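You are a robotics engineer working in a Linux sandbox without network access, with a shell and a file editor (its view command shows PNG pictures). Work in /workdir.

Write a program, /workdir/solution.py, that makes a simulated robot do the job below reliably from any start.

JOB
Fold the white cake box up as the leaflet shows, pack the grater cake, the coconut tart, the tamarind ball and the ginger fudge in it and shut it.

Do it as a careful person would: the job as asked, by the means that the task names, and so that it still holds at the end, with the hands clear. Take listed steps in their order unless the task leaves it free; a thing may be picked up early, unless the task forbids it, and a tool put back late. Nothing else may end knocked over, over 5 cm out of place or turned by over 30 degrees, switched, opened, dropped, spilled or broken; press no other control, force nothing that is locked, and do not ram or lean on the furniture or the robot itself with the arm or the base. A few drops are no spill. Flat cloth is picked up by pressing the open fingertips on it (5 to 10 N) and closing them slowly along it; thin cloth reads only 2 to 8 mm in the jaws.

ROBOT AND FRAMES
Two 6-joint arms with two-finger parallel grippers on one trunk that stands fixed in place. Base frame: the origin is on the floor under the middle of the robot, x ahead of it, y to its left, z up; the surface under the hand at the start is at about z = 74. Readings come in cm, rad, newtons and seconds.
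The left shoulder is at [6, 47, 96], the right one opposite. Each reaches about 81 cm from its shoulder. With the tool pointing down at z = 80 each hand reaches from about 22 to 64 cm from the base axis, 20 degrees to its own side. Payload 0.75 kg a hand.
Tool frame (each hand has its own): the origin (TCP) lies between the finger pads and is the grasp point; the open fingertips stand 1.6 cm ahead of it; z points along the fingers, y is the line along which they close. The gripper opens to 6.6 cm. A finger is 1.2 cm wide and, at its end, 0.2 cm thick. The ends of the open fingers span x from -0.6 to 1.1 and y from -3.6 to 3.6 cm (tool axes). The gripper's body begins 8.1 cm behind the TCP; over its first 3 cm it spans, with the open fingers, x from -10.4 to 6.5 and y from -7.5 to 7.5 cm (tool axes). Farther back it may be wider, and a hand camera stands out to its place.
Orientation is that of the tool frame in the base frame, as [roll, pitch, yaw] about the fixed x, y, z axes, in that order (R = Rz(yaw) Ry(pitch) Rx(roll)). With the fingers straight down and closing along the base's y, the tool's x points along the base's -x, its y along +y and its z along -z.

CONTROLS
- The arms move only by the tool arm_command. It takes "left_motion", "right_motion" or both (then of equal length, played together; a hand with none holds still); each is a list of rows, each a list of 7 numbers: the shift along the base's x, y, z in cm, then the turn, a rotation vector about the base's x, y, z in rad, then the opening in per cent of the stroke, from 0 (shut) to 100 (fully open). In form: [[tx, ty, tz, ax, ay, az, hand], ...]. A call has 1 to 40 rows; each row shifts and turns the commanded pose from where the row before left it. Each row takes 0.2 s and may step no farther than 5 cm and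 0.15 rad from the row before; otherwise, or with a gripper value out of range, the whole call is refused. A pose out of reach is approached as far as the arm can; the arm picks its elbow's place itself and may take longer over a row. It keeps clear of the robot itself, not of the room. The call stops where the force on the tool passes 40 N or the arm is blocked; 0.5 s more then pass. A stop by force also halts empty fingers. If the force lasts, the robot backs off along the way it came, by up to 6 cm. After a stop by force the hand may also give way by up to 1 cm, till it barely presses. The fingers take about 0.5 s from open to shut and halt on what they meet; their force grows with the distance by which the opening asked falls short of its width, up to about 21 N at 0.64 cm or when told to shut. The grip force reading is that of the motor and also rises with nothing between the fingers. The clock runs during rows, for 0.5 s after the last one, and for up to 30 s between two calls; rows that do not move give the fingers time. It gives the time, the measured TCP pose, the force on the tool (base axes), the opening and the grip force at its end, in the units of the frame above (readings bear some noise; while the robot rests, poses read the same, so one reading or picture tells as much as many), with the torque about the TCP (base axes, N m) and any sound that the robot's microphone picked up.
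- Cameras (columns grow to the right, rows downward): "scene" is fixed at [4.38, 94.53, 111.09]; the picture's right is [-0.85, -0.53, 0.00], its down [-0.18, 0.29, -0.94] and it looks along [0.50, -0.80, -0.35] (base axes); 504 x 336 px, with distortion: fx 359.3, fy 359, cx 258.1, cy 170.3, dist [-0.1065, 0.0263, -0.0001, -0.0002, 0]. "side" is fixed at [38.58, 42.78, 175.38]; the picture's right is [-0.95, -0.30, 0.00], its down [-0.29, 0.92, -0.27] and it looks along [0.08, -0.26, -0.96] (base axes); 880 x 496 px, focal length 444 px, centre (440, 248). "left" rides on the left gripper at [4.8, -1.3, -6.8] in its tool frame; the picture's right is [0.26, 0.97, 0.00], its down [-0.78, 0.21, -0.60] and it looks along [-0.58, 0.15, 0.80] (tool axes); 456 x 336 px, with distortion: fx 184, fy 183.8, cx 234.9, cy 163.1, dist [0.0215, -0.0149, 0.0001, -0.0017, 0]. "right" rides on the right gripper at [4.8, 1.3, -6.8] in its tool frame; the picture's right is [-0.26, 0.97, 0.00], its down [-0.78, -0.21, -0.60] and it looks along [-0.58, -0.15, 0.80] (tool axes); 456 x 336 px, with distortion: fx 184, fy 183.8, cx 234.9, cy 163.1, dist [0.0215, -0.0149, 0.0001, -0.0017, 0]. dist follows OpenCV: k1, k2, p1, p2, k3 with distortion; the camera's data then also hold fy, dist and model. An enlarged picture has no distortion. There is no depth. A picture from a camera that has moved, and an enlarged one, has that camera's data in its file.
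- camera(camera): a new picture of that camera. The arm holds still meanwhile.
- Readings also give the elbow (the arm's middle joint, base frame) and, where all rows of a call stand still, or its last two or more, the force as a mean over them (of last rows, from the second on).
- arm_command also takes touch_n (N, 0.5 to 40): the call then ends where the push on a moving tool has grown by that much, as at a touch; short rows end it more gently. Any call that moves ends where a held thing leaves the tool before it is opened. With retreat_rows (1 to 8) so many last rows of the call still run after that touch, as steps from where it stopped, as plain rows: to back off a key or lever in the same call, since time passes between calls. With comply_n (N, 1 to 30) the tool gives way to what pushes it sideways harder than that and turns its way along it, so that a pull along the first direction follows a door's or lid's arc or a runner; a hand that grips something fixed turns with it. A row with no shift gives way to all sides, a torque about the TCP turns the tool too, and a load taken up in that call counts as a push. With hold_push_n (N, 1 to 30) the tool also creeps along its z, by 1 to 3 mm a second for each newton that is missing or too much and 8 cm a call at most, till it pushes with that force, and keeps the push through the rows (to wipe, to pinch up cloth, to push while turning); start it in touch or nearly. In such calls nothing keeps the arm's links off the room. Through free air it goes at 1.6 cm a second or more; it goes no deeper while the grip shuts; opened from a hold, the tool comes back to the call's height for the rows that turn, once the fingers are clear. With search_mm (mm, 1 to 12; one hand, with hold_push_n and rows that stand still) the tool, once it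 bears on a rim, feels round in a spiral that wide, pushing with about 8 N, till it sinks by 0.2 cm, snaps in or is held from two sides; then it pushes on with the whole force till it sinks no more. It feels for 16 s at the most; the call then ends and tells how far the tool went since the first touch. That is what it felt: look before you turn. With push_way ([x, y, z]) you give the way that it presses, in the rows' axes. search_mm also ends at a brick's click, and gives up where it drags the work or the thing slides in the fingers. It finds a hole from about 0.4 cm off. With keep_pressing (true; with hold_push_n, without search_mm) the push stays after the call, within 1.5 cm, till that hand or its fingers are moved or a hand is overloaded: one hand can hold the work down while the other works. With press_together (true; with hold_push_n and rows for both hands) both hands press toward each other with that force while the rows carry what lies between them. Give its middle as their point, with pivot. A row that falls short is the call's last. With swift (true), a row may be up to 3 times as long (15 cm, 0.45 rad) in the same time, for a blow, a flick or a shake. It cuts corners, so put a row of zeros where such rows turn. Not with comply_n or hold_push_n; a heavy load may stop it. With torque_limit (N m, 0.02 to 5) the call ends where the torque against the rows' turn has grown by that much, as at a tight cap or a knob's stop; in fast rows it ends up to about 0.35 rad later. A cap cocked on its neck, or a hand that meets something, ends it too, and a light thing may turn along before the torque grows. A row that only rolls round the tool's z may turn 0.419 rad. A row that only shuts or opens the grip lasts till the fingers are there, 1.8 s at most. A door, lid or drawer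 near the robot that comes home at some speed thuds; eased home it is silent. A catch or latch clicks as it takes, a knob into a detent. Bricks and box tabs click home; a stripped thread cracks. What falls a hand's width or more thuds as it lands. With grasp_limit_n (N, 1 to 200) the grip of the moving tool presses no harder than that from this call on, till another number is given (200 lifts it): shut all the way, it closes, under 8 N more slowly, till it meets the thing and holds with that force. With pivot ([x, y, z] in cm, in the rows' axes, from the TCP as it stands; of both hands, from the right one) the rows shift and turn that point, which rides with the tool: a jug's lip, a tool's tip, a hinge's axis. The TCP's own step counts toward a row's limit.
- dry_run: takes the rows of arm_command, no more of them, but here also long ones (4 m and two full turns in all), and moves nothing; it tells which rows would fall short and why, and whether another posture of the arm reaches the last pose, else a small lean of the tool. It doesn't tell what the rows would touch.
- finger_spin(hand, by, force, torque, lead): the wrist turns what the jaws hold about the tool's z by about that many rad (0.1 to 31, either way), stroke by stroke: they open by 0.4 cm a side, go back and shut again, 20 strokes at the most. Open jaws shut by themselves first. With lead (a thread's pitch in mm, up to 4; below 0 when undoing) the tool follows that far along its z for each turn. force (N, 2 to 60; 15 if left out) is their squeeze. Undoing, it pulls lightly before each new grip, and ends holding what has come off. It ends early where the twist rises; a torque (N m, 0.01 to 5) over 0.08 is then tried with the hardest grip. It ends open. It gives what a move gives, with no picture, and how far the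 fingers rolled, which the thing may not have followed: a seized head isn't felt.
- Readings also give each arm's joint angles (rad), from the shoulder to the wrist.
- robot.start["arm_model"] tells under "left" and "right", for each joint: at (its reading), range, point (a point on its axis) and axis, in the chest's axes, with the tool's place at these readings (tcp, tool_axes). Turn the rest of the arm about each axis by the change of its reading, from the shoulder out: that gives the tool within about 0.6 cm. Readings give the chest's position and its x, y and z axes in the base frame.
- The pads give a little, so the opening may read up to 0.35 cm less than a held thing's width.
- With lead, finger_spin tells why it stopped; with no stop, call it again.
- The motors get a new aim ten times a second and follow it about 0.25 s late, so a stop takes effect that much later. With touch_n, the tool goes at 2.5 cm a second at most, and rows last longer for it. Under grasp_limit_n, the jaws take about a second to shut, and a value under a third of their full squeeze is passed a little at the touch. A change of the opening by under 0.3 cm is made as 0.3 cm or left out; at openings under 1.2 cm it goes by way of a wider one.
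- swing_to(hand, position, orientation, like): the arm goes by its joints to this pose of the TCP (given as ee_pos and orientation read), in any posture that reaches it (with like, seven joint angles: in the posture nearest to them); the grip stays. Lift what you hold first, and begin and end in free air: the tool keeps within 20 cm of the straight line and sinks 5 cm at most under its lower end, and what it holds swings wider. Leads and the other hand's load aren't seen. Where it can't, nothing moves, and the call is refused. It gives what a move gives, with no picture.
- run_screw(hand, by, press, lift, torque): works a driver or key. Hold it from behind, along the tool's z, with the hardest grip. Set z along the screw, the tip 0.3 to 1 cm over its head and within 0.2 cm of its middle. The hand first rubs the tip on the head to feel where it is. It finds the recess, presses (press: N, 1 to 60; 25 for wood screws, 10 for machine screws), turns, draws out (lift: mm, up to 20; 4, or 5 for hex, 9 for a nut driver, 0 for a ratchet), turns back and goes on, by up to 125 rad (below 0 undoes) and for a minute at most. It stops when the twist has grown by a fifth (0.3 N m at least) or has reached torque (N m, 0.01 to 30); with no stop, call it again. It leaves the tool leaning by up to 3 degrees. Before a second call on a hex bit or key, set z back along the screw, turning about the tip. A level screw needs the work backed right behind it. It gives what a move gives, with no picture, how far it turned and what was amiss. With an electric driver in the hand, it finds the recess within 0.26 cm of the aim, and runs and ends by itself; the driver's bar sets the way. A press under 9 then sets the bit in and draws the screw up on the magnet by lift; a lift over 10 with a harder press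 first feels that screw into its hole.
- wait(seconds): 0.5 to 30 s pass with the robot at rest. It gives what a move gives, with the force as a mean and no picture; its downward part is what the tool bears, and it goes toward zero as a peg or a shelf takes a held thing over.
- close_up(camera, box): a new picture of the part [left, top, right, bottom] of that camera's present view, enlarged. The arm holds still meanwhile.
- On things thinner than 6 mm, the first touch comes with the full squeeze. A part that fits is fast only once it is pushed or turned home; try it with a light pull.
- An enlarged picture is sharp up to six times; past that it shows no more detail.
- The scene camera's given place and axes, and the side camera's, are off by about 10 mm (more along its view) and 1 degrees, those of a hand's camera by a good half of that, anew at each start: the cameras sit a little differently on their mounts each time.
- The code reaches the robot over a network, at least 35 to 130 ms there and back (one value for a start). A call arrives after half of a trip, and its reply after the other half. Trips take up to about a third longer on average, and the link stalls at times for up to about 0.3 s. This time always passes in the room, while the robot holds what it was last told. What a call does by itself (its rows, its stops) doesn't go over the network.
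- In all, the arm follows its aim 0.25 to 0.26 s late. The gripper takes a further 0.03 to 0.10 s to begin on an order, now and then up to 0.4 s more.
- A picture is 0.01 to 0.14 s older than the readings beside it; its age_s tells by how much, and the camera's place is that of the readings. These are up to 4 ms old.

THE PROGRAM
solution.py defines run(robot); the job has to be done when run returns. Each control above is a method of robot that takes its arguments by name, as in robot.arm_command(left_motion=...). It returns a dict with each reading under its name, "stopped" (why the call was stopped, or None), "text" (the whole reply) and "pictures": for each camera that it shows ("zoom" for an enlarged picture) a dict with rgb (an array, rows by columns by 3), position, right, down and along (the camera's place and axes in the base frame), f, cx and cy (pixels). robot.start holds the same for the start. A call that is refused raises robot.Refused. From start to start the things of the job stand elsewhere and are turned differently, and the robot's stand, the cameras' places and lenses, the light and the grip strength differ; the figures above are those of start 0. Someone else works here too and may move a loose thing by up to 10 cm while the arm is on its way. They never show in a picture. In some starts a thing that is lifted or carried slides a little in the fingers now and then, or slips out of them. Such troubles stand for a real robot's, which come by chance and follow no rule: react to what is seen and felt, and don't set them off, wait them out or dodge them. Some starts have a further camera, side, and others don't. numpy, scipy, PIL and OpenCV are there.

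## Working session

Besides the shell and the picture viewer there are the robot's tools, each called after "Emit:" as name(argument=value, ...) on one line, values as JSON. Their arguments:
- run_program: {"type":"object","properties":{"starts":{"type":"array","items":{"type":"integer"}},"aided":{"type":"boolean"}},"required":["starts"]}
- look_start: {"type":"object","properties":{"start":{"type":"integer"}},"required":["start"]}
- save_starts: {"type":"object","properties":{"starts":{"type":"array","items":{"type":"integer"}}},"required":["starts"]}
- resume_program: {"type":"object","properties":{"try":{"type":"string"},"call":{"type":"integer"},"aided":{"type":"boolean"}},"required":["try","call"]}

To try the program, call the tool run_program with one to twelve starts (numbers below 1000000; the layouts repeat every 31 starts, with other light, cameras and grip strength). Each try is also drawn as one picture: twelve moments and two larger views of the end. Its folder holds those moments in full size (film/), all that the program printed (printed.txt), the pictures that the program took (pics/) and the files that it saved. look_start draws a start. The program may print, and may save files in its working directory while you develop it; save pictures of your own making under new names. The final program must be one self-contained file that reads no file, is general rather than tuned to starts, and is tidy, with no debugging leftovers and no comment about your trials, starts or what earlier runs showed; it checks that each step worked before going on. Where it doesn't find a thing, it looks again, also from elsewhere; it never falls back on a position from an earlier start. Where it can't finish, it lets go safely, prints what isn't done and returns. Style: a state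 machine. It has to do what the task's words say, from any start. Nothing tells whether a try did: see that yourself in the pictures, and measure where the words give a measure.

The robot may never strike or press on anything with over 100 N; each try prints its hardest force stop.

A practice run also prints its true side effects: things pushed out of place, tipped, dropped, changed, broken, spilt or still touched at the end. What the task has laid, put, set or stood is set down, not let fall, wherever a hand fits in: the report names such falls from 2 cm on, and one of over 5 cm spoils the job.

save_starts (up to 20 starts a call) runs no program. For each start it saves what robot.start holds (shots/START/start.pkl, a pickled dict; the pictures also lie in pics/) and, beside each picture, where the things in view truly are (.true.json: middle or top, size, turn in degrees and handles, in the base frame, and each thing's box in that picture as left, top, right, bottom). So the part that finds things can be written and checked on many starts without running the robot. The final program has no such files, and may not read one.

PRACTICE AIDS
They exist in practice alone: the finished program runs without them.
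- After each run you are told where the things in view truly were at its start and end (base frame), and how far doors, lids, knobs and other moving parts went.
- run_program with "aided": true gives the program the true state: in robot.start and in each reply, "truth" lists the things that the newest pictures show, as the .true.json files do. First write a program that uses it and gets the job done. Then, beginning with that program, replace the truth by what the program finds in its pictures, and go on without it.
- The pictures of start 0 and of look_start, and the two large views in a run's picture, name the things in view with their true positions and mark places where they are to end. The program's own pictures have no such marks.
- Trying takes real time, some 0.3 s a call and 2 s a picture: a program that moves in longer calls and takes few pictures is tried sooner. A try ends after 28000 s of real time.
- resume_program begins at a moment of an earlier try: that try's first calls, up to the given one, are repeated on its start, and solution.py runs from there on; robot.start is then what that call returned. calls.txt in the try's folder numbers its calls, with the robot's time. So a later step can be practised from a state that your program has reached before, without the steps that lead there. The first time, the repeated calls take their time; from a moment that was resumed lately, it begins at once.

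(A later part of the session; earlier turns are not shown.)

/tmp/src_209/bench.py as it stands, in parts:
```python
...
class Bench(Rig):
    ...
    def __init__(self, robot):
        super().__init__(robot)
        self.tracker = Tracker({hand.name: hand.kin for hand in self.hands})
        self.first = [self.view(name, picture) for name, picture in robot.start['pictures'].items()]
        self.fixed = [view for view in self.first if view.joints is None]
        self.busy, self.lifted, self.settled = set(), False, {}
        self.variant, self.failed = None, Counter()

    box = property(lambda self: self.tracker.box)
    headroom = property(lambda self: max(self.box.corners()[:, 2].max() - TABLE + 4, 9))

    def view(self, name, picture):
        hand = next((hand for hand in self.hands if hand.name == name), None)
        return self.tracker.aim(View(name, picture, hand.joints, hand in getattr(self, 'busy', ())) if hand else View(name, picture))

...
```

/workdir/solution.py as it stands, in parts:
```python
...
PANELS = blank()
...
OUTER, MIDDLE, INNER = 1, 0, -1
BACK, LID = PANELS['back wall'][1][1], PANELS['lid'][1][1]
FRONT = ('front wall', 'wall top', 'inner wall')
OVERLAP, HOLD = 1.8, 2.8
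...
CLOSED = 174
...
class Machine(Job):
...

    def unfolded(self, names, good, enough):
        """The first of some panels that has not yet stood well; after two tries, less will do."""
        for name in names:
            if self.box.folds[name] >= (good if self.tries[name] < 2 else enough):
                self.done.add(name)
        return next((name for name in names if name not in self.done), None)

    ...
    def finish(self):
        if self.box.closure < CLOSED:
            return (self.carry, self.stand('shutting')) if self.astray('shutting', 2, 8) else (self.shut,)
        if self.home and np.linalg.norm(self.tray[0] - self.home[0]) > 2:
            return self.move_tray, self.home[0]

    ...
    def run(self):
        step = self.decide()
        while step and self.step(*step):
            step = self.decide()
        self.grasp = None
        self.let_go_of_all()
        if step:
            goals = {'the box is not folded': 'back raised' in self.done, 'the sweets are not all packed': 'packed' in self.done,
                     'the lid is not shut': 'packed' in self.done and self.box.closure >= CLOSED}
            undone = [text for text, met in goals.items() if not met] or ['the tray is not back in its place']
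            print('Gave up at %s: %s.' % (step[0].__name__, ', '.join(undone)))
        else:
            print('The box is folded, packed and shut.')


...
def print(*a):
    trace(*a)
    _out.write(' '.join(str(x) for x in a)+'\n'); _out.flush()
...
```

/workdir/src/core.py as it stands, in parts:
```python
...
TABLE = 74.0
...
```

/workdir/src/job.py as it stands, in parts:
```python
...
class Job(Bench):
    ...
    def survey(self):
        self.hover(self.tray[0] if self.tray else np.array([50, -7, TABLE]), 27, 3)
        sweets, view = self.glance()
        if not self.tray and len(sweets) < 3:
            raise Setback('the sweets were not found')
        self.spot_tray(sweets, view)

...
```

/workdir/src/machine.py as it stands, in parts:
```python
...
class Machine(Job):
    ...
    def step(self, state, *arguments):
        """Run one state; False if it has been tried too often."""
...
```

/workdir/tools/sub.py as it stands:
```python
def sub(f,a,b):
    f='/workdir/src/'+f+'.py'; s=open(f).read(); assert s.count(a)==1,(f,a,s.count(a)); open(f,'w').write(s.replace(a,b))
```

```bash
cd /workdir; cut -c1-120 runs/211_start135/out.txt | head -30; cat src/box.py src/sight.py
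```

```text
389 carry t571
   394 0.95 0.2s (40.1 22.9 -14) d[-0.6  0.5  0.1] 1 fwall=90/89 top=86/89 inner=93/90 bwall=10/9 lid=12/? Lside=90/90 L
      l [3, 0, 0] m0.41
   403 0.94 0.2s (37.4 10.4 -9) d[-0.5  0.5  0.1] 0
403 raise_wing right lid wing t590
   409 0.88 0.3s (37.4 10.4 -9) d[-0.5  0.5  0.1] 0
      r [61, 28, 1] m0.27
   418 0.91 0.3s (37.8 10.8 -9) d[-0.4  0.4  0.1] 0
      l [24, 30, 30, 0] m0.30
   435 0.92 1.4s (37.6 11.1 -7) d[-0.5  0.4  0. ] 0 bwall=2/? lid=4/4 Rwing=104/103
435 carry t644
   440 0.92 0.2s (37.4 10.7 -7) d[-0.5  0.5  0.1] 1
      l [3, 0, 0] m0.40
   448 0.92 0.2s (37.6 10.4 -19) d[-0.5  0.5  0.1] 1
448 raise_wing left lid wing t666
   454 0.88 0.3s (37.6 10.4 -19) d[-0.5  0.5  0.1] 1
      r [61, 28, 1] m0.27
   463 0.93 0.3s (37.9 11.0 -19) d[-0.5  0.5  0. ] 1
      l [24, 10, 10, 0] m0.26
   480 0.88 1.5s (38.6 11.1 -23) d[-0.5  0.5  0. ] 1 Lwing=90/89 Rwing=98/?
480 raise_flap lid flap t715
EXC 480 tion.py", line 2075, in run
    try: script(j)
         ~~~~~~^^^
  File "solution.py", line 2079, in script
    j.until='raise_flap'; j.run()
                          ~~~~~^^
  File "solution.py", line 1965, in run
    while step and self.step(*step):
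                   ~~~~~~~~~^^^^^^^


# ---------------------------------------------------------------- the box

CARD = .3


def mirrored(half):
    return half + [(-x, y) for x, y in half[::-1]]


def blank():
    """The flat blank, cm: name -> (parent, point on the crease, way out from it, outline). Y runs toward the lid."""
    panels = {
        'base': (None, (0, 0), (0, 1), mirrored([(8.15, -8.65), (8.15, 8.65)])),
        'front wall': ('base', (0, -8.65), (0, -1), mirrored([(8.25, -13.56), (8.25, -8.65)])),
        'wall top': ('front wall', (0, -13.56), (0, -1), mirrored([(7.85, -14.24), (7.85, -13.56)])),
        'inner wall': ('wall top', (0, -14.24), (0, -1), mirrored([(7.55, -18.87), (7.55, -14.24)])),
        'back wall': ('base', (0, 8.65), (0, 1), mirrored([(8.12, 8.65), (8.12, 13.59)])),
        'lid': ('back wall', (0, 13.59), (0, 1), mirrored([(7.72, 13.59), (7.72, 29.86)])),
        'lid flap': ('lid', (0, 29.86), (0, 1), mirrored([(7.25, 29.86), (6.05, 33.83)]))}
    for side, s in (('left ', -1), ('right ', 1)):
        for name, parent, crease, out, outline in (
                ('side', 'base', (8.15, 0), (1, 0), [(8.15, -8.35), (13.05, -8.35), (13.05, 8.35), (8.15, 8.35)]),
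                ('front ear', side + 'side', (8.15, -8.33), (0, -1),
                 [(8.44, -14.27), (11.8, -14.27), (12.8, -12.3), (12.8, -8.33), (8.44, -8.33)]),
                ('back ear', side + 'side', (8.15, 8.33), (0, 1),
                 [(8.44, 8.33), (12.8, 8.33), (12.8, 11.94), (11.8, 13.92), (8.44, 13.92)]),
                ('lid wing', 'lid', (7.66, 0), (1, 0), [(7.66, 14.2), (9.3, 14.85), (10.15, 15.8), (10.9, 17.1),
                                                        (11.76, 18.66), (11.76, 27.5), (7.66, 29.05)])):
            panels[side + name] = (parent, (s * crease[0], crease[1]), (s * out[0], out[1]),
                                   [(s * x, y) for x, y in outline[::s]])
    return panels


PANELS = blank()
MIDDLE_OF_BLANK = 0, 6.7
RIM = np.array(mirrored([(7.5, -18.9), (12.8, -13), (13, 0), (12.8, 13), (11.8, 27.5), (6, 33.8)]))
DEPTH = {name: ((np.array(outline) - crease) @ out).max() for name, (_, crease, out, outline) in PANELS.items()}


class Box:
    """Where the box stands (middle of the base's underside, axes) and how far each crease is folded, in degrees."""

    def __init__(self, origin, axes, folds=()):
        self.origin, self.axes = np.array(origin, float), axes
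        self.folds = {**dict.fromkeys(PANELS, 0.), **dict(folds)}

    yaw = property(lambda self: np.degrees(np.arctan2(self.axes[1, 0], self.axes[0, 0])))
    closure = property(lambda self: self.folds['back wall'] + self.folds['lid'])

    def folded(self, folds):
        return Box(self.origin, self.axes, {**self.folds, **folds})

    def stood(self, x, y, yaw):
        return Box([x, y, TABLE], yawed(yaw), self.folds)

    def drawn(self, spot, goal):
        """Where the flat blank trails to when a spot of it is drawn straight to a goal."""
        start = self.at(*spot)
        way, lever = complex(*(goal - start)[:2]), complex(*(start - self.at(*MIDDLE_OF_BLANK))[:2])
        askew = np.angle(lever / (way + 1e-9))
        turn = 2 * np.arctan(np.tan(askew / 2) * np.exp(-abs(way * lever) / (abs(lever) ** 2 + 650))) - askew
        return self.stood(*(goal + spin(UP * turn) @ (self.origin - start))[:2], self.yaw + np.degrees(turn))

    def tipped(self, name, angle):
        """The box with its base raised about one of the lid's creases, while the lid stays where it is."""
        point, axes = self.crease(name)
        turn = spin(-axes[:, 1] * np.radians(angle))
        return Box(point + turn @ (self.origin - point), turn @ self.axes, {**self.folds, name: self.folds[name] + angle})

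    def level(self):
        """The box with its base flat on the table, let down about the back crease."""
        point = self.crease('back wall')[0] - yawed(self.yaw) @ [0, PANELS['back wall'][1][1], 0]
        return self.stood(*point[:2], self.yaw)

    def corners(self, names=PANELS):
        return np.array([self.at(x, y, CARD, name) for name in names for x, y in PANELS[name][3]])

    def placement(self, name):
        """Turn and shift that take a panel from the flat blank to where it is."""
        parent, crease, out, _ = PANELS[name]
        if parent is None:
            return self.axes, self.origin
        R, t = self.placement(parent)
        turn, crease = spin(np.radians(self.folds[name]) * np.array([out[1], -out[0], 0.])), np.r_[crease, CARD / 2]
        return R @ turn, t + R @ (crease - turn @ crease)

    def at(self, x, y, z=0., on='base'):
        R, t = self.placement(on)
        return t + R @ [x, y, z]

    def crease(self, name, along=0.):
        """A point under a crease, and axes in which the unfolded panel lies toward -x."""
        parent, (x, y), (u, v), _ = PANELS[name]
        R, t = self.placement(parent)
        return t + R @ [x + along * abs(v), y + along * abs(u), 0], R @ np.array([[-u, v, 0], [-v, -u, 0], [0, 0, 1.]])


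# ---------------------------------------------------------------- sight

NAMES = list(PANELS)
PIVOT = np.array([40., 15., TABLE])


def sides_of(outline):
    """Corners, side vectors and outward normals of a convex outline."""
    a = np.array(outline, float)
    d = np.roll(a, -1, 0) - a
    n = np.c_[d[:, 1], -d[:, 0]] / np.linalg.norm(d, axis=1)[:, None]
    return a, d, n * np.sign(((a - a.mean(0)) * n).sum(1))[:, None]


class Outline:
    """Points along the panels' borders, each with its panel and the panel joined to it there (-1 at a cut edge)."""

    def __init__(self, step=.9):
        self.lines = np.zeros((len(NAMES), 8, 3))
        self.lines[..., 2] = -9
        points, normals, panels = [], [], []
        for k, name in enumerate(NAMES):
            a, d, n = sides_of(PANELS[name][3])
            self.lines[k, :len(a)] = np.c_[n, -(a * n).sum(1)]
            for corner, side, normal in zip(a, d, n):
                count = int(np.linalg.norm(side) / step)
                points += [corner + side * (i + .5) / count for i in range(count)]
                normals += [normal] * count
                panels += [k] * count
        self.points, self.normals, self.panel = np.array(points), np.array(normals), np.array(panels)
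        beyond = np.c_[self.points + .08 * self.normals, np.ones(len(points))]
        inside = np.einsum('pij,nj->npi', self.lines, beyond).max(2) < 0
        parent = np.array([NAMES.index(PANELS[n][0] or n) for n in NAMES])
        inside &= (parent == self.panel[:, None]) | (np.arange(len(NAMES)) == parent[self.panel][:, None])
        self.joined = np.where(inside.any(1), inside.argmax(1), -1)

    def seen(self, box, eye):
        """The edges that show from a point: places, directions out of their face, panels, and if a cut rim shows."""
        R, t = map(np.array, zip(*(box.placement(name) for name in NAMES)))
        local = np.einsum('pji,pj->pi', R, eye - t)
        upper, k = local[:, 2] > CARD / 2, self.panel
        flat = np.c_[self.points, CARD * upper[k]]
        points = np.einsum('nij,nj->ni', R[k], flat) + t[k]
        ray = local[k] - flat
        cut = self.joined < 0
        keep = (cut | (upper[self.joined] != upper[k])) & (np.abs(ray[:, 2]) > .1 * np.linalg.norm(ray, axis=1))
        there = np.einsum('pji,npj->npi', R, points[:, None] - t)
        part = (CARD / 2 - there[..., 2]) / (local[:, 2] - there[..., 2] + 1e-9)
        hit = there + part[..., None] * (local - there)
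        hit[..., 2] = 1
        hidden = (np.einsum('pij,npj->npi', self.lines, hit).max(2) < .05) & (part > 0) & (part < 1)
        others = np.arange(len(NAMES))
        keep &= ~(hidden & (others != k[:, None]) & (others != self.joined[:, None])).any(1)
        out = np.einsum('nij,nj->ni', R[k][..., :2], self.normals)
        along = np.cross(R[k][..., 2], out)
        rim = cut & ((ray[:, :2] * self.normals).sum(1) > 0)
        return points[keep], out[keep], along[keep], k[keep], rim[keep]


OUTLINE = Outline()


class View:
    """A picture without distortion, its maps of light, greenness and card, and its camera."""

    def __init__(self, name, picture, joints=None, loaded=False):
        self.name, self.joints, rgb = name, joints, np.asarray(picture['rgb'], np.uint8)
        self.slack = (.05, .0005) if joints is None else (.4, .02) if loaded else (.1, .004)
        self.size = np.array(rgb.shape[1::-1])
        self.f, self.centre = np.array([picture['f'], picture.get('fy', picture['f'])]), np.array([picture['cx'], picture['cy']])
        self.given = np.array([picture[k] for k in ('right', 'down', 'along')]).T, np.array(picture['position'], float)
        self.axes, self.eye = self.given
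        if 'dist' in picture:
            K = np.r_[np.c_[np.diag(self.f), self.centre], [[0, 0, 1]]]
            rgb = cv2.undistort(rgb, K, np.array(picture['dist'], float))
        rgb = cv2.GaussianBlur(rgb.astype(np.float32), (0, 0), .7) + 4
        least = rgb.min(2)
        white = np.median(rgb[(least >= np.percentile(least, 94)) & (least <= np.percentile(least, 98))], axis=0)
        self.colour = np.log(rgb / white)
        light, green = self.colour.mean(2), self.colour[..., 1] - self.colour[..., 0]
        dark = cv2.morphologyEx(np.uint8(self.colour.max(2) < -1.15), cv2.MORPH_OPEN, np.ones((4, 4)))
        self.known = 1 - cv2.dilate(dark, np.ones((5, 5))).astype(np.float32)
        self.card = np.clip((.2 - green) / .1, 0, 1) * np.clip((light + 1.4) / .4, 0, 1)
        self.maps = np.dstack([light, green, self.card, self.known]).astype(np.float32)
        self.contrast = ((2 * self.card - 1) * self.known).astype(np.float32)

    def project(self, points):
        local = (points - self.eye) @ self.axes
        return local[..., :2] / np.maximum(local[..., 2:], .1) * self.f + self.centre

    def on_plane(self, pixels, z):
        rays = np.c_[(np.atleast_2d(pixels) - self.centre) / self.f, np.ones(np.size(pixels) // 2)] @ self.axes.T
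        return self.eye + rays * ((z - self.eye[2]) / rays[:, 2:])

    def sample(self, maps, pixels):
        return cv2.remap(maps, pixels.astype(np.float32), None, cv2.INTER_LINEAR)

    def edges(self, box, reach):
        points, out, along, panel, rim = OUTLINE.seen(box, self.eye)
        pixels = self.project(points)
        keep = ((points - self.eye) @ self.axes[:, 2] > 3) & (pixels > 2).all(1) & (pixels < self.size - 3).all(1)
        return Edges(self, reach, *(x[keep] for x in (points, out, along, panel, rim))) if keep.any() else None

    def evidence(self, box):
        """How much the picture speaks for the box's edges, how many of them it shows and how many it should."""
        edges = self.edges(box, 2)
        if not edges:
            return np.zeros(3)
        known, like = edges.known[:, 2], (edges.like * [.6, 1, 1, 1, .6]).max(1)
        odds = np.where(edges.rim, .25 + 2.2 * like, .6 + 1.8 * like) * (.2 + .8 * edges.card[:, 1:4].max(1))
        return np.array([np.log(odds[known]).sum(), (like[known] > .25).sum(), known.sum()])

    def cover(self, box):
        mask = np.zeros(self.size[::-1], np.uint8)
        for name in PANELS:
            corners = box.corners([name])
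            if ((corners - self.eye) @ self.axes[:, 2]).min() > 1:
                cv2.fillConvexPoly(mask, self.project(corners).round().astype(np.int32), 1)
        return mask

    def silhouette(self, box):
        """Points just inside and just outside the box's silhouette, with +1 and -1."""
        points, out = (x[::2] for x in OUTLINE.seen(box, self.eye)[:2])
        border = self.sample(self.cover(box), self.project(points + 1.2 * out)[None])[0] == 0 if len(points) else []
        points, out = points[border], out[border]
        return np.r_[points - out, points + 1.2 * out], np.repeat([1., -1.], len(points))


class Edges:
    """The picture along short lines across the model's visible edges."""

    def __init__(self, view, reach, points, out, along, panel, rim):
        pixels, depth = view.project(points), (points - view.eye) @ view.axes[:, 2]
        tangent = view.project(points + .02 * along) - pixels
        tangent /= np.linalg.norm(tangent, axis=1)[:, None] + 1e-9
        normal = tangent[:, ::-1] * [1, -1]
        normal *= np.sign(((view.project(points + .02 * out) - pixels) * normal).sum(1))[:, None]
        pull = np.c_[normal * view.f, -(normal * (pixels - view.centre)).sum(1)] / depth[:, None] @ view.axes.T
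        self.pixels, self.panel, self.rim = pixels, panel, rim
        self.wrench, self.scale = np.c_[pull, np.cross(points - PIVOT, pull)], np.linalg.norm(pull, axis=1)
        line = pixels[:, None] + np.arange(-reach - 2, reach + 3)[:, None] * normal[:, None]
        light, green, card, known = np.mean([view.sample(view.maps, line + s * tangent[:, None]) for s in (-2, 0, 2)], 0).T
        fall, rise = light[1:-3] - light[3:-1], np.maximum(green[3:-1] - green[1:-3], 0)
        self.step = np.hypot(np.where(rim, np.maximum(fall, 0), fall), 2 * rise).T
        self.known, self.card = np.minimum(known[:-4], known[4:]).T > .9, card[:-4].T
        self.like = self.step ** 2 / (self.step ** 2 + .15 ** 2) * np.where(fall + rise > 0, 1, .6).T * self.card * self.known

    def peaks(self):
        """Strength and exact place of the edges met along each line."""
        before, here, after = self.step[:, :-2], self.step[:, 1:-1], self.step[:, 2:]
        offset = np.clip(.5 * (before - after) / np.minimum(before + after - 2 * here, -1e-6), -.5, .5)
        n = here.shape[1] // 2
        return self.like[:, 1:-1] * ((here >= before) & (here > after)), np.arange(-n, n + 1) + offset


def twists(axes, point, slide=False):
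    """Rows (shift at the pivot, turn) for turning about the columns of axes, after those for sliding along them."""
    axes = axes.T
    turns = np.c_[np.cross(axes, PIVOT - point), axes]
    return np.r_[np.c_[axes, 0 * axes], turns] if slide else turns


def search(views, outline, origin, radius, turn, step=1.):
    """The shift and turn on the table at which a pale thing's outline(view) best parts it from the green around."""
    steps = np.arange(-radius, radius + .01, step)
    shifts = np.stack(np.meshgrid(steps, steps, 0.), -1).reshape(-1, 1, 3)
    turns = np.radians(np.arange(-turn, turn + .01, 3 * step))
    score = np.zeros((len(turns), len(shifts)))
    for view in views:
        points, signs = outline(view)
        for k, angle in enumerate(turns if len(points) else ()):
            placed = (points - origin) @ spin(UP * angle).T + origin + shifts
            score[k] += view.sample(view.contrast, view.project(placed)) @ signs
    k, n = np.unravel_index(score.argmax(), score.shape)
    return score[k, n], shifts[n, 0], np.degrees(turns[k])


class Tracker:
    """Least-squares estimate, with its covariance, of the box and of the errors of cameras and joints."""
    CAMERA = {'scene': 0, 'side': 6, 'left': 12, 'right': 18}
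    ARM = {'left': 24, 'right': 30}
    POSE, FOLD, SIZE = 36, 41, 41 + len(NAMES)
    WEIGHT = .25

    def __init__(self, arms):
        self.arms, self.errors, self.box = arms, np.zeros(self.POSE), None
        fixed, mount, joints = [1.] * 3 + [.016] * 3, [.45] * 3 + [.008] * 3, [.02, .012, .014, .04, .03, .03]
        self.P = np.diag(np.square(2 * fixed + 2 * mount + 2 * joints + [0.] * (self.SIZE - self.POSE)))

    def loosen(self, index, sigma, anew):
        if anew:
            self.P[index], self.P[:, index] = 0, 0
        self.P[index, index] += np.square(sigma)

    def expect(self, box=None, slide=.3, turn=1., lift=0., bend=1., folds=()):
        """Tell how far the box may be from where it is thought to be; folds: name -> (angle, doubt), in degrees."""
        box = box or self.box
        self.box, tilt = box if lift else box.stood(*box.origin[:2], box.yaw), max(lift / 12, .006)
        self.loosen(self.POSE + np.array([0, 1, 5]), [slide, slide, np.radians(turn)], False)
        self.loosen(self.POSE + np.array([2, 3, 4]), [max(lift, .03), tilt, tilt], True)
        self.loosen(np.arange(self.FOLD + 1, self.SIZE), np.radians(bend), False)
        self.assume(dict(folds))

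    def assume(self, folds):
        for name, (angle, doubt) in folds.items():
            self.box = self.box.folded({name: angle})
            self.loosen(self.FOLD + NAMES.index(name), np.radians(doubt), True)

    def aim(self, view, errors=None, own=0):
        """Put a view's camera where it truly is."""
        errors = self.errors if errors is None else errors
        axes, eye = view.given
        if view.name in self.ARM:
            eye, axes = self.arms[view.name].displaced(view.joints, errors[self.ARM[view.name]:][:6], eye, axes)
        error = errors[self.CAMERA[view.name]:][:6] + own
        view.eye, view.axes = eye + axes @ error[:3], axes @ spin(error[3:])
        return view

    def state(self, x, views):
        """The box for the corrections x; the views' cameras are set to match."""
        for k, view in enumerate(views):
            self.aim(view, self.errors + x[:self.POSE], x[self.SIZE + 6 * k:][:6])
        folds = {name: self.box.folds[name] + np.degrees(x[self.FOLD + k]) for k, name in enumerate(NAMES) if k}
        return Box(self.box.origin + x[self.POSE:][:3], spin(x[self.POSE + 3:][:3]) @ self.box.axes, folds)

    def measure(self, x, views, reach):
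        """Edge candidates of all views, and how each correction moves the model's edges across them."""
        box, moves = self.state(x, views), np.zeros((len(NAMES), len(x), 6))
        moves[0, self.POSE:][:6] = twists(np.eye(3), box.origin, True)
        for k, name in list(enumerate(NAMES))[1:]:
            point, axes = box.crease(name)
            moves[k] = moves[NAMES.index(PANELS[name][0])]
            moves[k, self.FOLD + k] = twists(axes[:, 1:2], point + axes[:, 2] * CARD / 2)
        found = []
        for k, view in enumerate(views):
            edges, camera = view.edges(box, reach), np.zeros((len(x), 6))
            if edges:
                camera[self.CAMERA[view.name]:][:6] = camera[self.SIZE + 6 * k:][:6] = twists(view.axes, view.eye, True)
                if view.name in self.ARM:
                    joints = self.arms[view.name].chain(view.joints)[0]
                    camera[self.ARM[view.name]:][:6] = [twists(axis[:, None], point)[0] for axis, point in joints]
                J = np.einsum('ndk,nk->nd', (moves - camera)[edges.panel], edges.wrench)
                found.append((J, *edges.peaks(), np.hypot(.7, .06 * edges.scale)))
        return [np.concatenate(part) for part in zip(*found)] if found else None

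    def anneal(self, x, views, information, window, stages):
        """Draw the model onto the nearest edges through ever narrower windows."""
        H = information
        for reach, widths in stages:
            measured = self.measure(x, views, reach)
            if not measured:
                break
            J, strength, place, least = measured
            spread, step = np.sqrt(((J @ window) * J).sum(1)), np.zeros(len(x))
            for width in widths:
                s = np.clip(width * spread, least, reach / 2.5)
                near = strength ** 2 * np.exp(-.5 * ((place - (J @ step)[:, None]) / s[:, None]) ** 2)
                total = near.sum(1) + 1e-9
                weight = self.WEIGHT * total / (total + .15) / s ** 2
                H = information + J.T @ (J * weight[:, None])
                step = np.linalg.solve(H, J.T @ (weight * (near * place).sum(1) / total) - information @ x)
            x = x + step
        return x, H

    def scan(self, x, views, k, sigma):
        """Try one crease at all likely angles."""
        name, x = NAMES[k - self.FOLD], x.copy()
        ends = np.radians([-70, 120] if 'ear' in name else [-20, 96] if name in ('front wall', 'back wall') else [-20, 125])
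        low, high = np.clip(np.radians(self.box.folds[name]) + np.array([-3, 3]) * sigma, *ends) - np.radians(self.box.folds[name])
        tries = np.arange(low, high + .01, .06)
        scores = []
        for x[k] in tries:
            box = self.state(x, views)
            scores.append(self.WEIGHT * sum(view.evidence(box)[0] for view in views) - .5 * (x[k] / sigma) ** 2)
        x[k] = tries[np.argmax(scores)]
        return x

    def fit(self, views, start=None):
        """Corrections, their information, the evidence for them and the share of edges found."""
        own = np.repeat([view.slack for view in views], 3)
        prior = block_diag(self.P, np.diag(np.square(own))) + 1e-9 * np.eye(self.SIZE + 6 * len(views))
        x, window = np.zeros(len(prior)), prior.copy()
        if start is not None:
            pose = self.POSE + np.array([0, 1, 5])
            x[pose] = start
            prior[pose, pose] += np.square(start)
        information, sigma = np.linalg.inv(prior), np.sqrt(np.diag(prior))
        wide = [k for k in range(self.FOLD + 1, self.SIZE) if sigma[k] > .1]
        for _ in range(2):
            x, _ = self.anneal(x, views, information, window, ((36, (1.2, 1.2, 1, .8, .6)), (18, (.5, .4, .3, .2, .15))))
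            if not wide:
                break
            for k in wide:
                x = self.scan(x, views, k, sigma[k])
                window[k], window[:, k], window[k, k] = 0, 0, .04 ** 2
        x, H = self.anneal(x, views, information, window, ((8, (.2, .15, .1, .05)), (6, (0, 0, 0))))
        box = self.state(x, views)
        score, found, seen = np.sum([view.evidence(box) for view in views], 0)
        return score, found / (seen + 10), x, H

    def accept(self, views, x, H):
        self.box, self.errors = self.state(x, views), self.errors + x[:self.POSE]
        self.P = np.linalg.inv(H)[:self.SIZE, :self.SIZE]
        for name, k in self.ARM.items():
            self.arms[name].errors = self.errors[k:k + 6]

    def search(self, views, box, *extent):
        return search(views, lambda view: self.aim(view).silhouette(box), box.origin, *extent)

    def update(self, views, outcomes=({},)):
        """Fit the pictures under the likeliest of some sets of folds, searching wider if need be; False if the box is not found."""
        box, P, fits, start = self.box, self.P, [], None
        while True:
            for folds in outcomes:
                self.box, self.P = box, P.copy()
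                self.assume(folds)
                fits.append((*self.fit(views, start), self.box, self.P))
            _, self.share, x, H, self.box, self.P = max(fits, key=lambda fit: fit[0])
            if self.share > .8 or start is not None:
                break
            _, shift, turn = self.search(views, self.box, 12, 30)
            start = np.r_[shift[:2], np.radians(turn)]
        if self.share > .48:
            self.accept(views, x, H)
        return self.share > .48

    def find_blank(self, views):
        """Find the flat blank anywhere on the table."""
        guesses = []
        for yaw in range(0, 360, 60):
            box = Box([46, 25, TABLE], yawed(yaw))
            score, shift, turn = self.search(views, box, 26, 30, 2)
            guesses.append((score, Box(box.origin + shift, yawed(yaw + turn))))
        self.expect(box, 1.5, 4, bend=0)
        fits = []
        for _, self.box in sorted(guesses, key=lambda guess: -guess[0])[:4]:
            fits.append((self.fit(views)[0], self.box))
        self.box = max(fits, key=lambda fit: fit[0])[1]
        return self.update(views)
```

```bash
cd /workdir; cat > /tmp/e.py <<'E'
exec(open('/workdir/tools/sub.py').read())
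sub('bench','''        self.first = [self.view(name, picture) for name, picture in robot.start['pictures'].items()]
        self.fixed = [view for view in self.first if view.joints is None]
        self.busy, self.lifted, self.settled = set(), False, {}
        self.variant, self.failed = None, Counter()
''','''        self.busy, self.lifted, self.settled = set(), False, {}
        self.variant, self.failed = None, Counter()
        self.first = [self.view(name, picture) for name, picture in robot.start['pictures'].items()]
        self.fixed = [view for view in self.first if view.joints is None]
''')
sub('bench',"hand in getattr(self, 'busy', ()))","hand in self.busy)")
sub('job',"np.array([50, -7, TABLE]), 27, 3)","np.array([50, -7, TABLE]), 27, 3 * max(self.tries['survey'], 1))")
E
python3 /tmp/e.py
cat > final.sh <<'E'
#!/bin/bash
cd /workdir && cat src/head.py src/core.py src/box.py src/sight.py src/room.py src/ways.py src/bench.py src/job.py src/machine.py > solution.py && python3 -m py_compile solution.py
E
chmod +x final.sh
cat > src/head.py <<'E'
"""Fold the cake box as the leaflet shows, pack the four sweets in it and shut it.

A model of the box, with an angle for each crease, is fitted to the cameras' pictures after every step. From that
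model the state machine (Machine) picks the first goal that is not yet met: sides and ears, the rolled front, the
lid's wings and flap, the back wall, the sweets, the lid. Lengths are in cm, folds and headings in degrees.
"""
E
./final.sh; python3 -m pyflakes solution.py 2>&1 | head; python3 - <<'E'
import ast,re,collections
src=open('/workdir/solution.py').read(); t=ast.parse(src)
words=collections.Counter(re.findall(r'[A-Za-z_]\w*',src))
for n in ast.walk(t):
    names=[]
    if isinstance(n,(ast.FunctionDef,ast.ClassDef)): names=[n.name]
    if isinstance(n,ast.Name) and isinstance(n.ctx,ast.Store): names=[n.id]
    if isinstance(n,ast.Attribute) and isinstance(n.ctx,ast.Store): names=[n.attr]
    if isinstance(n,ast.alias): names=[n.asname or n.name]
    for k in names:
        if words[k]<2: print('unused',k)
for f in ast.walk(t):
    if isinstance(f,ast.FunctionDef):
        loads={n.id for n in ast.walk(f) if isinstance(n,ast.Name) and isinstance(n.ctx,ast.Load)}
        st={n.id for n in ast.walk(f) if isinstance(n,ast.Name) and isinstance(n.ctx,ast.Store)}|{a.arg for a in f.args.args}
        u=st-loads-{'_','self'}
        if u: print(f.name,'unused local',u)
print(len(src.splitlines()), max(map(len,src.splitlines())), sum(len(l)>130 for l in src.splitlines()))
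E
```

```text
python3.13: No module named pyflakes
unused BACK
unused LID
worth unused local {'pose'}
1985 153 26
```

```bash
cd /workdir; python3 - <<'E'
exec(open('/workdir/tools/sub.py').read())
sub('ways',"BACK, LID = PANELS['back wall'][1][1], PANELS['lid'][1][1]\n","")
sub('machine','''                     'the lid is not shut': 'packed' in self.done and self.box.closure >= CLOSED}
            undone = [text for text, met in goals.items() if not met] or ['the tray is not back in its place']
            print('Gave up at %s: %s.' % (step[0].__name__, ', '.join(undone)))''','''                     'the lid is not shut': 'packed' in self.done and self.box.closure >= CLOSED,
                     'the tray is not back in its place': not self.tray_astray}
            print('Gave up at %s: %s.' % (step[0].__name__, ', '.join(text for text, met in goals.items() if not met)))''')
sub('machine','''        if self.home and np.linalg.norm(self.tray[0] - self.home[0]) > 2:
''','''        if self.tray_astray:
''')
sub('machine','''    def unfolded(self''','''    tray_astray = property(lambda self: self.home and np.linalg.norm(self.tray[0] - self.home[0]) > 2)

    def unfolded(self''')
E
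grep -n "BACK\b\|LID\b" src/*.py; ./final.sh; cp solution.py /tmp/final_a.py; head -20 solution.py
```

```text
"""Fold the cake box as the leaflet shows, pack the four sweets in it and shut it.

A model of the box, with an angle for each crease, is fitted to the cameras' pictures after every step. From that
model the state machine (Machine) picks the first goal that is not yet met: sides and ears, the rolled front, the
lid's wings and flap, the back wall, the sweets, the lid. Lengths are in cm, folds and headings in degrees.
"""
import re
from collections import Counter
from contextlib import suppress
from functools import partial
from itertools import combinations, product

import numpy as np
import cv2
from scipy.linalg import block_diag
from scipy.spatial.transform import Rotation

TABLE = 74.0
UP = np.array([0., 0., 1.])
STROKE = 6.6
```

Emit:
run_program(starts=[1000,1001,1002,1003,1004,1005,1006,1007,1008,1009,1010,1011])

```text
start 1000: the program ran to its end; ended at 981 s after 661 calls; force stops 0; side effects: none; picture: runs/212_start1000/film.png
truly, at the start (base frame, cm): white cake box middle [41.5, 30.6, 74.1], turned 4.0 degrees; grater cake middle [48.4, 2.6, 75.5], turned -153.0 degrees; white cake box inside top [41.5, 30.7, 74.3], turned 4.0 degrees; coconut tart middle [41.1, -0.5, 75.4], turned -157.0 degrees; tamarind ball middle [51.7, -5.1, 75.7], turned -157.0 degrees; ginger fudge middle [44.3, -8.2, 75.4], turned -77.0 degrees; cooling tray middle [46.4, -2.8, 74.6], turned -157.0 degrees; white cake box front wall middle [42.3, 19.5, 74.1], turned to -0.0 degrees (shut 90.0, open 0.0); white cake box wall top middle [42.4, 16.7, 74.1], turned to -0.0 degrees (shut 90.0, open 0.0); white cake box left front ear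 middle [31.7, 18.7, 74.1], turned to -0.0 degrees (shut 90.0, open 0.0); white cake box inner wall middle [42.6, 14.0, 74.1], turned to 0.0 degrees (shut 90.0, open 0.0); white cake box left side middle [30.9, 29.9, 74.1], turned to 0.0 degrees (shut 90.0, open 0.0); white cake box right front ear middle [52.8, 20.1, 74.1], turned to -0.0 degrees (shut 90.0, open 0.0); white cake box right side middle [52.1, 31.3, 74.1], turned to 0.0 degrees (shut 90.0, open 0.0); white cake box back wall middle [40.8, 41.7, 74.1], turned to -0.0 degrees (shut 90.0, open 0.0); white cake box left back ear middle [30.2, 40.9, 74.1], turned to 0.0 degrees (shut 90.0, open 0.0)
truly, at the end (base frame, cm): white cake box middle [35.1, 18.5, 74.1], turned -13.0 degrees; white cake box inside top [35.2, 18.7, 74.3], turned -13.0 degrees; white cake box back wall middle [37.0, 27.1, 76.6], turned to 87.6 degrees (shut 90.0, open 0.0); white cake box lid middle [35.3, 19.2, 78.7], turned to 94.7 degrees (shut 90.0, open 0.0); white cake box left lid wing middle [28.0, 20.6, 76.8], turned to 99.4 degrees (shut 90.0, open 0.0); white cake box left side middle [27.2, 20.3, 76.6], turned to 89.7 degrees (shut 90.0, open 0.0); cooling tray middle [45.6, -2.8, 74.6], turned -158.0 degrees; white cake box right lid wing middle [42.4, 17.4, 76.8], turned to 102.0 degrees (shut 90.0, open 0.0); white cake box right side middle [43.1, 16.7, 76.6], turned to 89.6 degrees (shut 90.0, open 0.0); white cake box wall top middle [33.3, 10.4, 79.1], turned to 88.9 degrees (shut 90.0, open 0.0); white cake box left front ear middle [28.2, 11.5, 76.6], turned to 89.6 degrees (shut 90.0, open 0.0); white cake box lid flap middle [33.5, 11.2, 76.4], turned to 85.0 degrees (shut 90.0, open 0.0); white cake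 box inner wall middle [33.4, 10.7, 76.6], turned to 90.3 degrees (shut 90.0, open 0.0); white cake box front wall middle [33.2, 10.0, 76.6], turned to 89.4 degrees (shut 90.0, open 0.0)
truly, parts that move: white cake box front wall turns from 90 (shut) to 0 (open) degrees: -0 at the start, -3.9 to 90.6 on the way, 89.4 at the end; white cake box wall top turns from 90 (shut) to 0 (open) degrees: -0 at the start, -4.4 to 97.3 on the way, 88.9 at the end; white cake box left front ear turns from 90 (shut) to 0 (open) degrees: -0 at the start, -30.3 to 159.9 on the way, 89.6 at the end; white cake box inner wall turns from 90 (shut) to 0 (open) degrees: 0 at the start, -12.3 to 109.3 on the way, 90.3 at the end; white cake box left side turns from 90 (shut) to 0 (open) degrees: 0 at the start, 0 to 148.9 on the way, 89.7 at the end; white cake box right front ear turns from 90 (shut) to 0 (open) degrees: -0 at the start, -27.8 to 159 on the way, 89.6 at the end; white cake box right side turns from 90 (shut) to 0 (open) degrees: 0 at the start, 0 to 148.1 on the way, 89.6 at the end; white cake box back wall turns from 90 (shut) to 0 (open) degrees: -0 at the start, -2.7 to 90.5 on the way, 87.6 at the end
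The box is folded, packed and shut.

start 1001: the program ran to its end; ended at 1005 s after 670 calls; force stops 0; side effects: none; picture: runs/212_start1001/film.png
truly, at the start (base frame, cm): white cake box middle [46.6, 28.3, 74.1], turned -4.0 degrees; grater cake middle [50.3, 0.2, 75.5], turned -173.0 degrees; white cake box inside top [46.6, 28.5, 74.3], turned -4.0 degrees; coconut tart middle [42.3, -0.2, 75.4], turned -177.0 degrees; tamarind ball middle [50.7, -8.2, 75.7], turned -177.0 degrees; ginger fudge middle [42.7, -8.6, 75.4], turned -97.0 degrees; cooling tray middle [46.5, -4.2, 74.6], turned -177.0 degrees; white cake box left front ear middle [35.3, 17.7, 74.1], turned to -0.0 degrees (shut 90.0, open 0.0); white cake box left side middle [36.0, 29.0, 74.1], turned to 0.0 degrees (shut 90.0, open 0.0); white cake box front wall middle [45.9, 17.2, 74.1], turned to -0.0 degrees (shut 90.0, open 0.0); white cake box wall top middle [45.7, 14.4, 74.1], turned to -0.0 degrees (shut 90.0, open 0.0); white cake box inner wall middle [45.5, 11.7, 74.1], turned to 0.0 degrees (shut 90.0, open 0.0); white cake box left back ear middle [36.7, 40.0, 74.1], turned to 0.0 degrees (shut 90.0, open 0.0); white cake box right front ear middle [56.5, 16.4, 74.1], turned to -0.0 degrees (shut 90.0, open 0.0); white cake box back wall middle [47.3, 39.4, 74.1], turned to -0.0 degrees (shut 90.0, open 0.0); white cake box right side middle [57.2, 27.6, 74.1], turned to 0.0 degrees (shut 90.0, open 0.0)
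truly, at the end (base frame, cm): white cake box middle [36.3, 17.6, 74.1], turned -12.0 degrees; white cake box back wall middle [38.2, 26.2, 76.6], turned to 87.6 degrees (shut 90.0, open 0.0); white cake box right back ear middle [43.4, 24.7, 76.6], turned to 89.4 degrees (shut 90.0, open 0.0); white cake box lid middle [36.5, 18.3, 78.7], turned to 94.7 degrees (shut 90.0, open 0.0); white cake box left lid wing middle [29.2, 19.6, 76.8], turned to 100.7 degrees (shut 90.0, open 0.0); cooling tray middle [46.0, -4.3, 74.6], turned -177.0 degrees; white cake box left side middle [28.4, 19.3, 76.6], turned to 89.6 degrees (shut 90.0, open 0.0); white cake box right lid wing middle [43.6, 16.6, 76.8], turned to 102.0 degrees (shut 90.0, open 0.0); white cake box right side middle [44.3, 16.0, 76.6], turned to 89.9 degrees (shut 90.0, open 0.0); white cake box wall top middle [34.6, 9.5, 79.1], turned to 85.2 degrees (shut 90.0, open 0.0); white cake box right front ear middle [39.7, 8.4, 76.6], turned to 89.6 degrees (shut 90.0, open 0.0); white cake box front wall middle [34.5, 9.2, 76.6], turned to 89.4 degrees (shut 90.0, open 0.0); white cake box inner wall middle [34.7, 9.9, 76.7], turned to 93.9 degrees (shut 90.0, open 0.0); white cake box lid flap middle [34.8, 10.3, 76.4], turned to 85.0 degrees (shut 90.0, open 0.0); cracked valve middle [37.0, -53.0, 75.0], turned -90.0 degrees
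truly, parts that move: white cake box left front ear turns from 90 (shut) to 0 (open) degrees: -0 at the start, -31.3 to 157.4 on the way, 89.6 at the end; white cake box left side turns from 90 (shut) to 0 (open) degrees: 0 at the start, 0 to 149.1 on the way, 89.6 at the end; white cake box front wall turns from 90 (shut) to 0 (open) degrees: -0 at the start, -4.5 to 90.6 on the way, 89.4 at the end; white cake box wall top turns from 90 (shut) to 0 (open) degrees: -0 at the start, -5.1 to 97.9 on the way, 85.2 at the end; white cake box inner wall turns from 90 (shut) to 0 (open) degrees: 0 at the start, -12.7 to 107.3 on the way, 93.9 at the end; white cake box left back ear turns from 90 (shut) to 0 (open) degrees: 0 at the start, -31.9 to 157.5 on the way, 89.5 at the end; white cake box right front ear turns from 90 (shut) to 0 (open) degrees: -0 at the start, -27.8 to 157.4 on the way, 89.6 at the end; white cake box back wall turns from 90 (shut) to 0 (open) degrees: -0 at the start, -2.7 to 90.5 on the way, 87.6 at the end
The box is folded, packed and shut.

start 1002: the program ran to its end; ended at 1006 s after 673 calls; force stops 0; side effects: none; picture: runs/212_start1002/film.png
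truly, at the start (base frame, cm): white cake box middle [47.7, 29.3, 74.1], turned 35.0 degrees; grater cake middle [43.5, 1.4, 75.5], turned -133.0 degrees; white cake box inside top [47.6, 29.5, 74.3], turned 35.0 degrees; coconut tart middle [37.7, -4.1, 75.4], turned -137.0 degrees; tamarind ball middle [49.3, -4.7, 75.7], turned -137.0 degrees; ginger fudge middle [43.5, -10.2, 75.4], turned -57.0 degrees; white cake box back wall middle [41.3, 38.4, 74.1], turned to -0.0 degrees (shut 90.0, open 0.0); white cake box left side middle [39.0, 23.2, 74.1], turned to 0.0 degrees (shut 90.0, open 0.0); white cake box right side middle [56.4, 35.5, 74.1], turned to 0.0 degrees (shut 90.0, open 0.0); white cake box front wall middle [54.1, 20.3, 74.1], turned to -0.0 degrees (shut 90.0, open 0.0); white cake box left back ear middle [32.7, 32.3, 74.1], turned to 0.0 degrees (shut 90.0, open 0.0); white cake box right back ear middle [50.0, 44.5, 74.1], turned to 0.0 degrees (shut 90.0, open 0.0); white cake box wall top middle [55.7, 18.0, 74.1], turned to -0.0 degrees (shut 90.0, open 0.0); white cake box left front ear middle [45.5, 14.0, 74.1], turned to -0.0 degrees (shut 90.0, open 0.0); white cake box right front ear middle [62.9, 26.3, 74.1], turned to -0.0 degrees (shut 90.0, open 0.0); white cake box inner wall middle [57.3, 15.7, 74.1], turned to 0.0 degrees (shut 90.0, open 0.0)
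truly, at the end (base frame, cm): white cake box middle [36.2, 21.1, 74.1], turned -11.0 degrees; white cake box inside top [36.2, 21.3, 74.3], turned -11.0 degrees; white cake box left back ear middle [32.5, 30.3, 76.6], turned to 89.4 degrees (shut 90.0, open 0.0); white cake box back wall middle [37.9, 29.7, 76.6], turned to 87.6 degrees (shut 90.0, open 0.0); white cake box lid middle [36.3, 21.8, 78.7], turned to 94.7 degrees (shut 90.0, open 0.0); white cake box left lid wing middle [29.1, 23.0, 76.8], turned to 102.0 degrees (shut 90.0, open 0.0); white cake box left side middle [28.2, 22.7, 76.6], turned to 89.8 degrees (shut 90.0, open 0.0); cooling tray middle [42.5, -4.2, 74.6], turned -137.0 degrees; white cake box right lid wing middle [43.5, 20.1, 76.8], turned to 102.0 degrees (shut 90.0, open 0.0); white cake box right side middle [44.2, 19.5, 76.6], turned to 89.7 degrees (shut 90.0, open 0.0); white cake box wall top middle [34.6, 12.9, 79.1], turned to 82.3 degrees (shut 90.0, open 0.0); white cake box lid flap middle [34.7, 13.7, 76.4], turned to 85.0 degrees (shut 90.0, open 0.0); white cake box left front ear middle [29.4, 13.9, 76.6], turned to 89.6 degrees (shut 90.0, open 0.0); white cake box inner wall middle [34.7, 13.3, 76.7], turned to 96.7 degrees (shut 90.0, open 0.0); white cake box front wall middle [34.5, 12.6, 76.6], turned to 89.5 degrees (shut 90.0, open 0.0)
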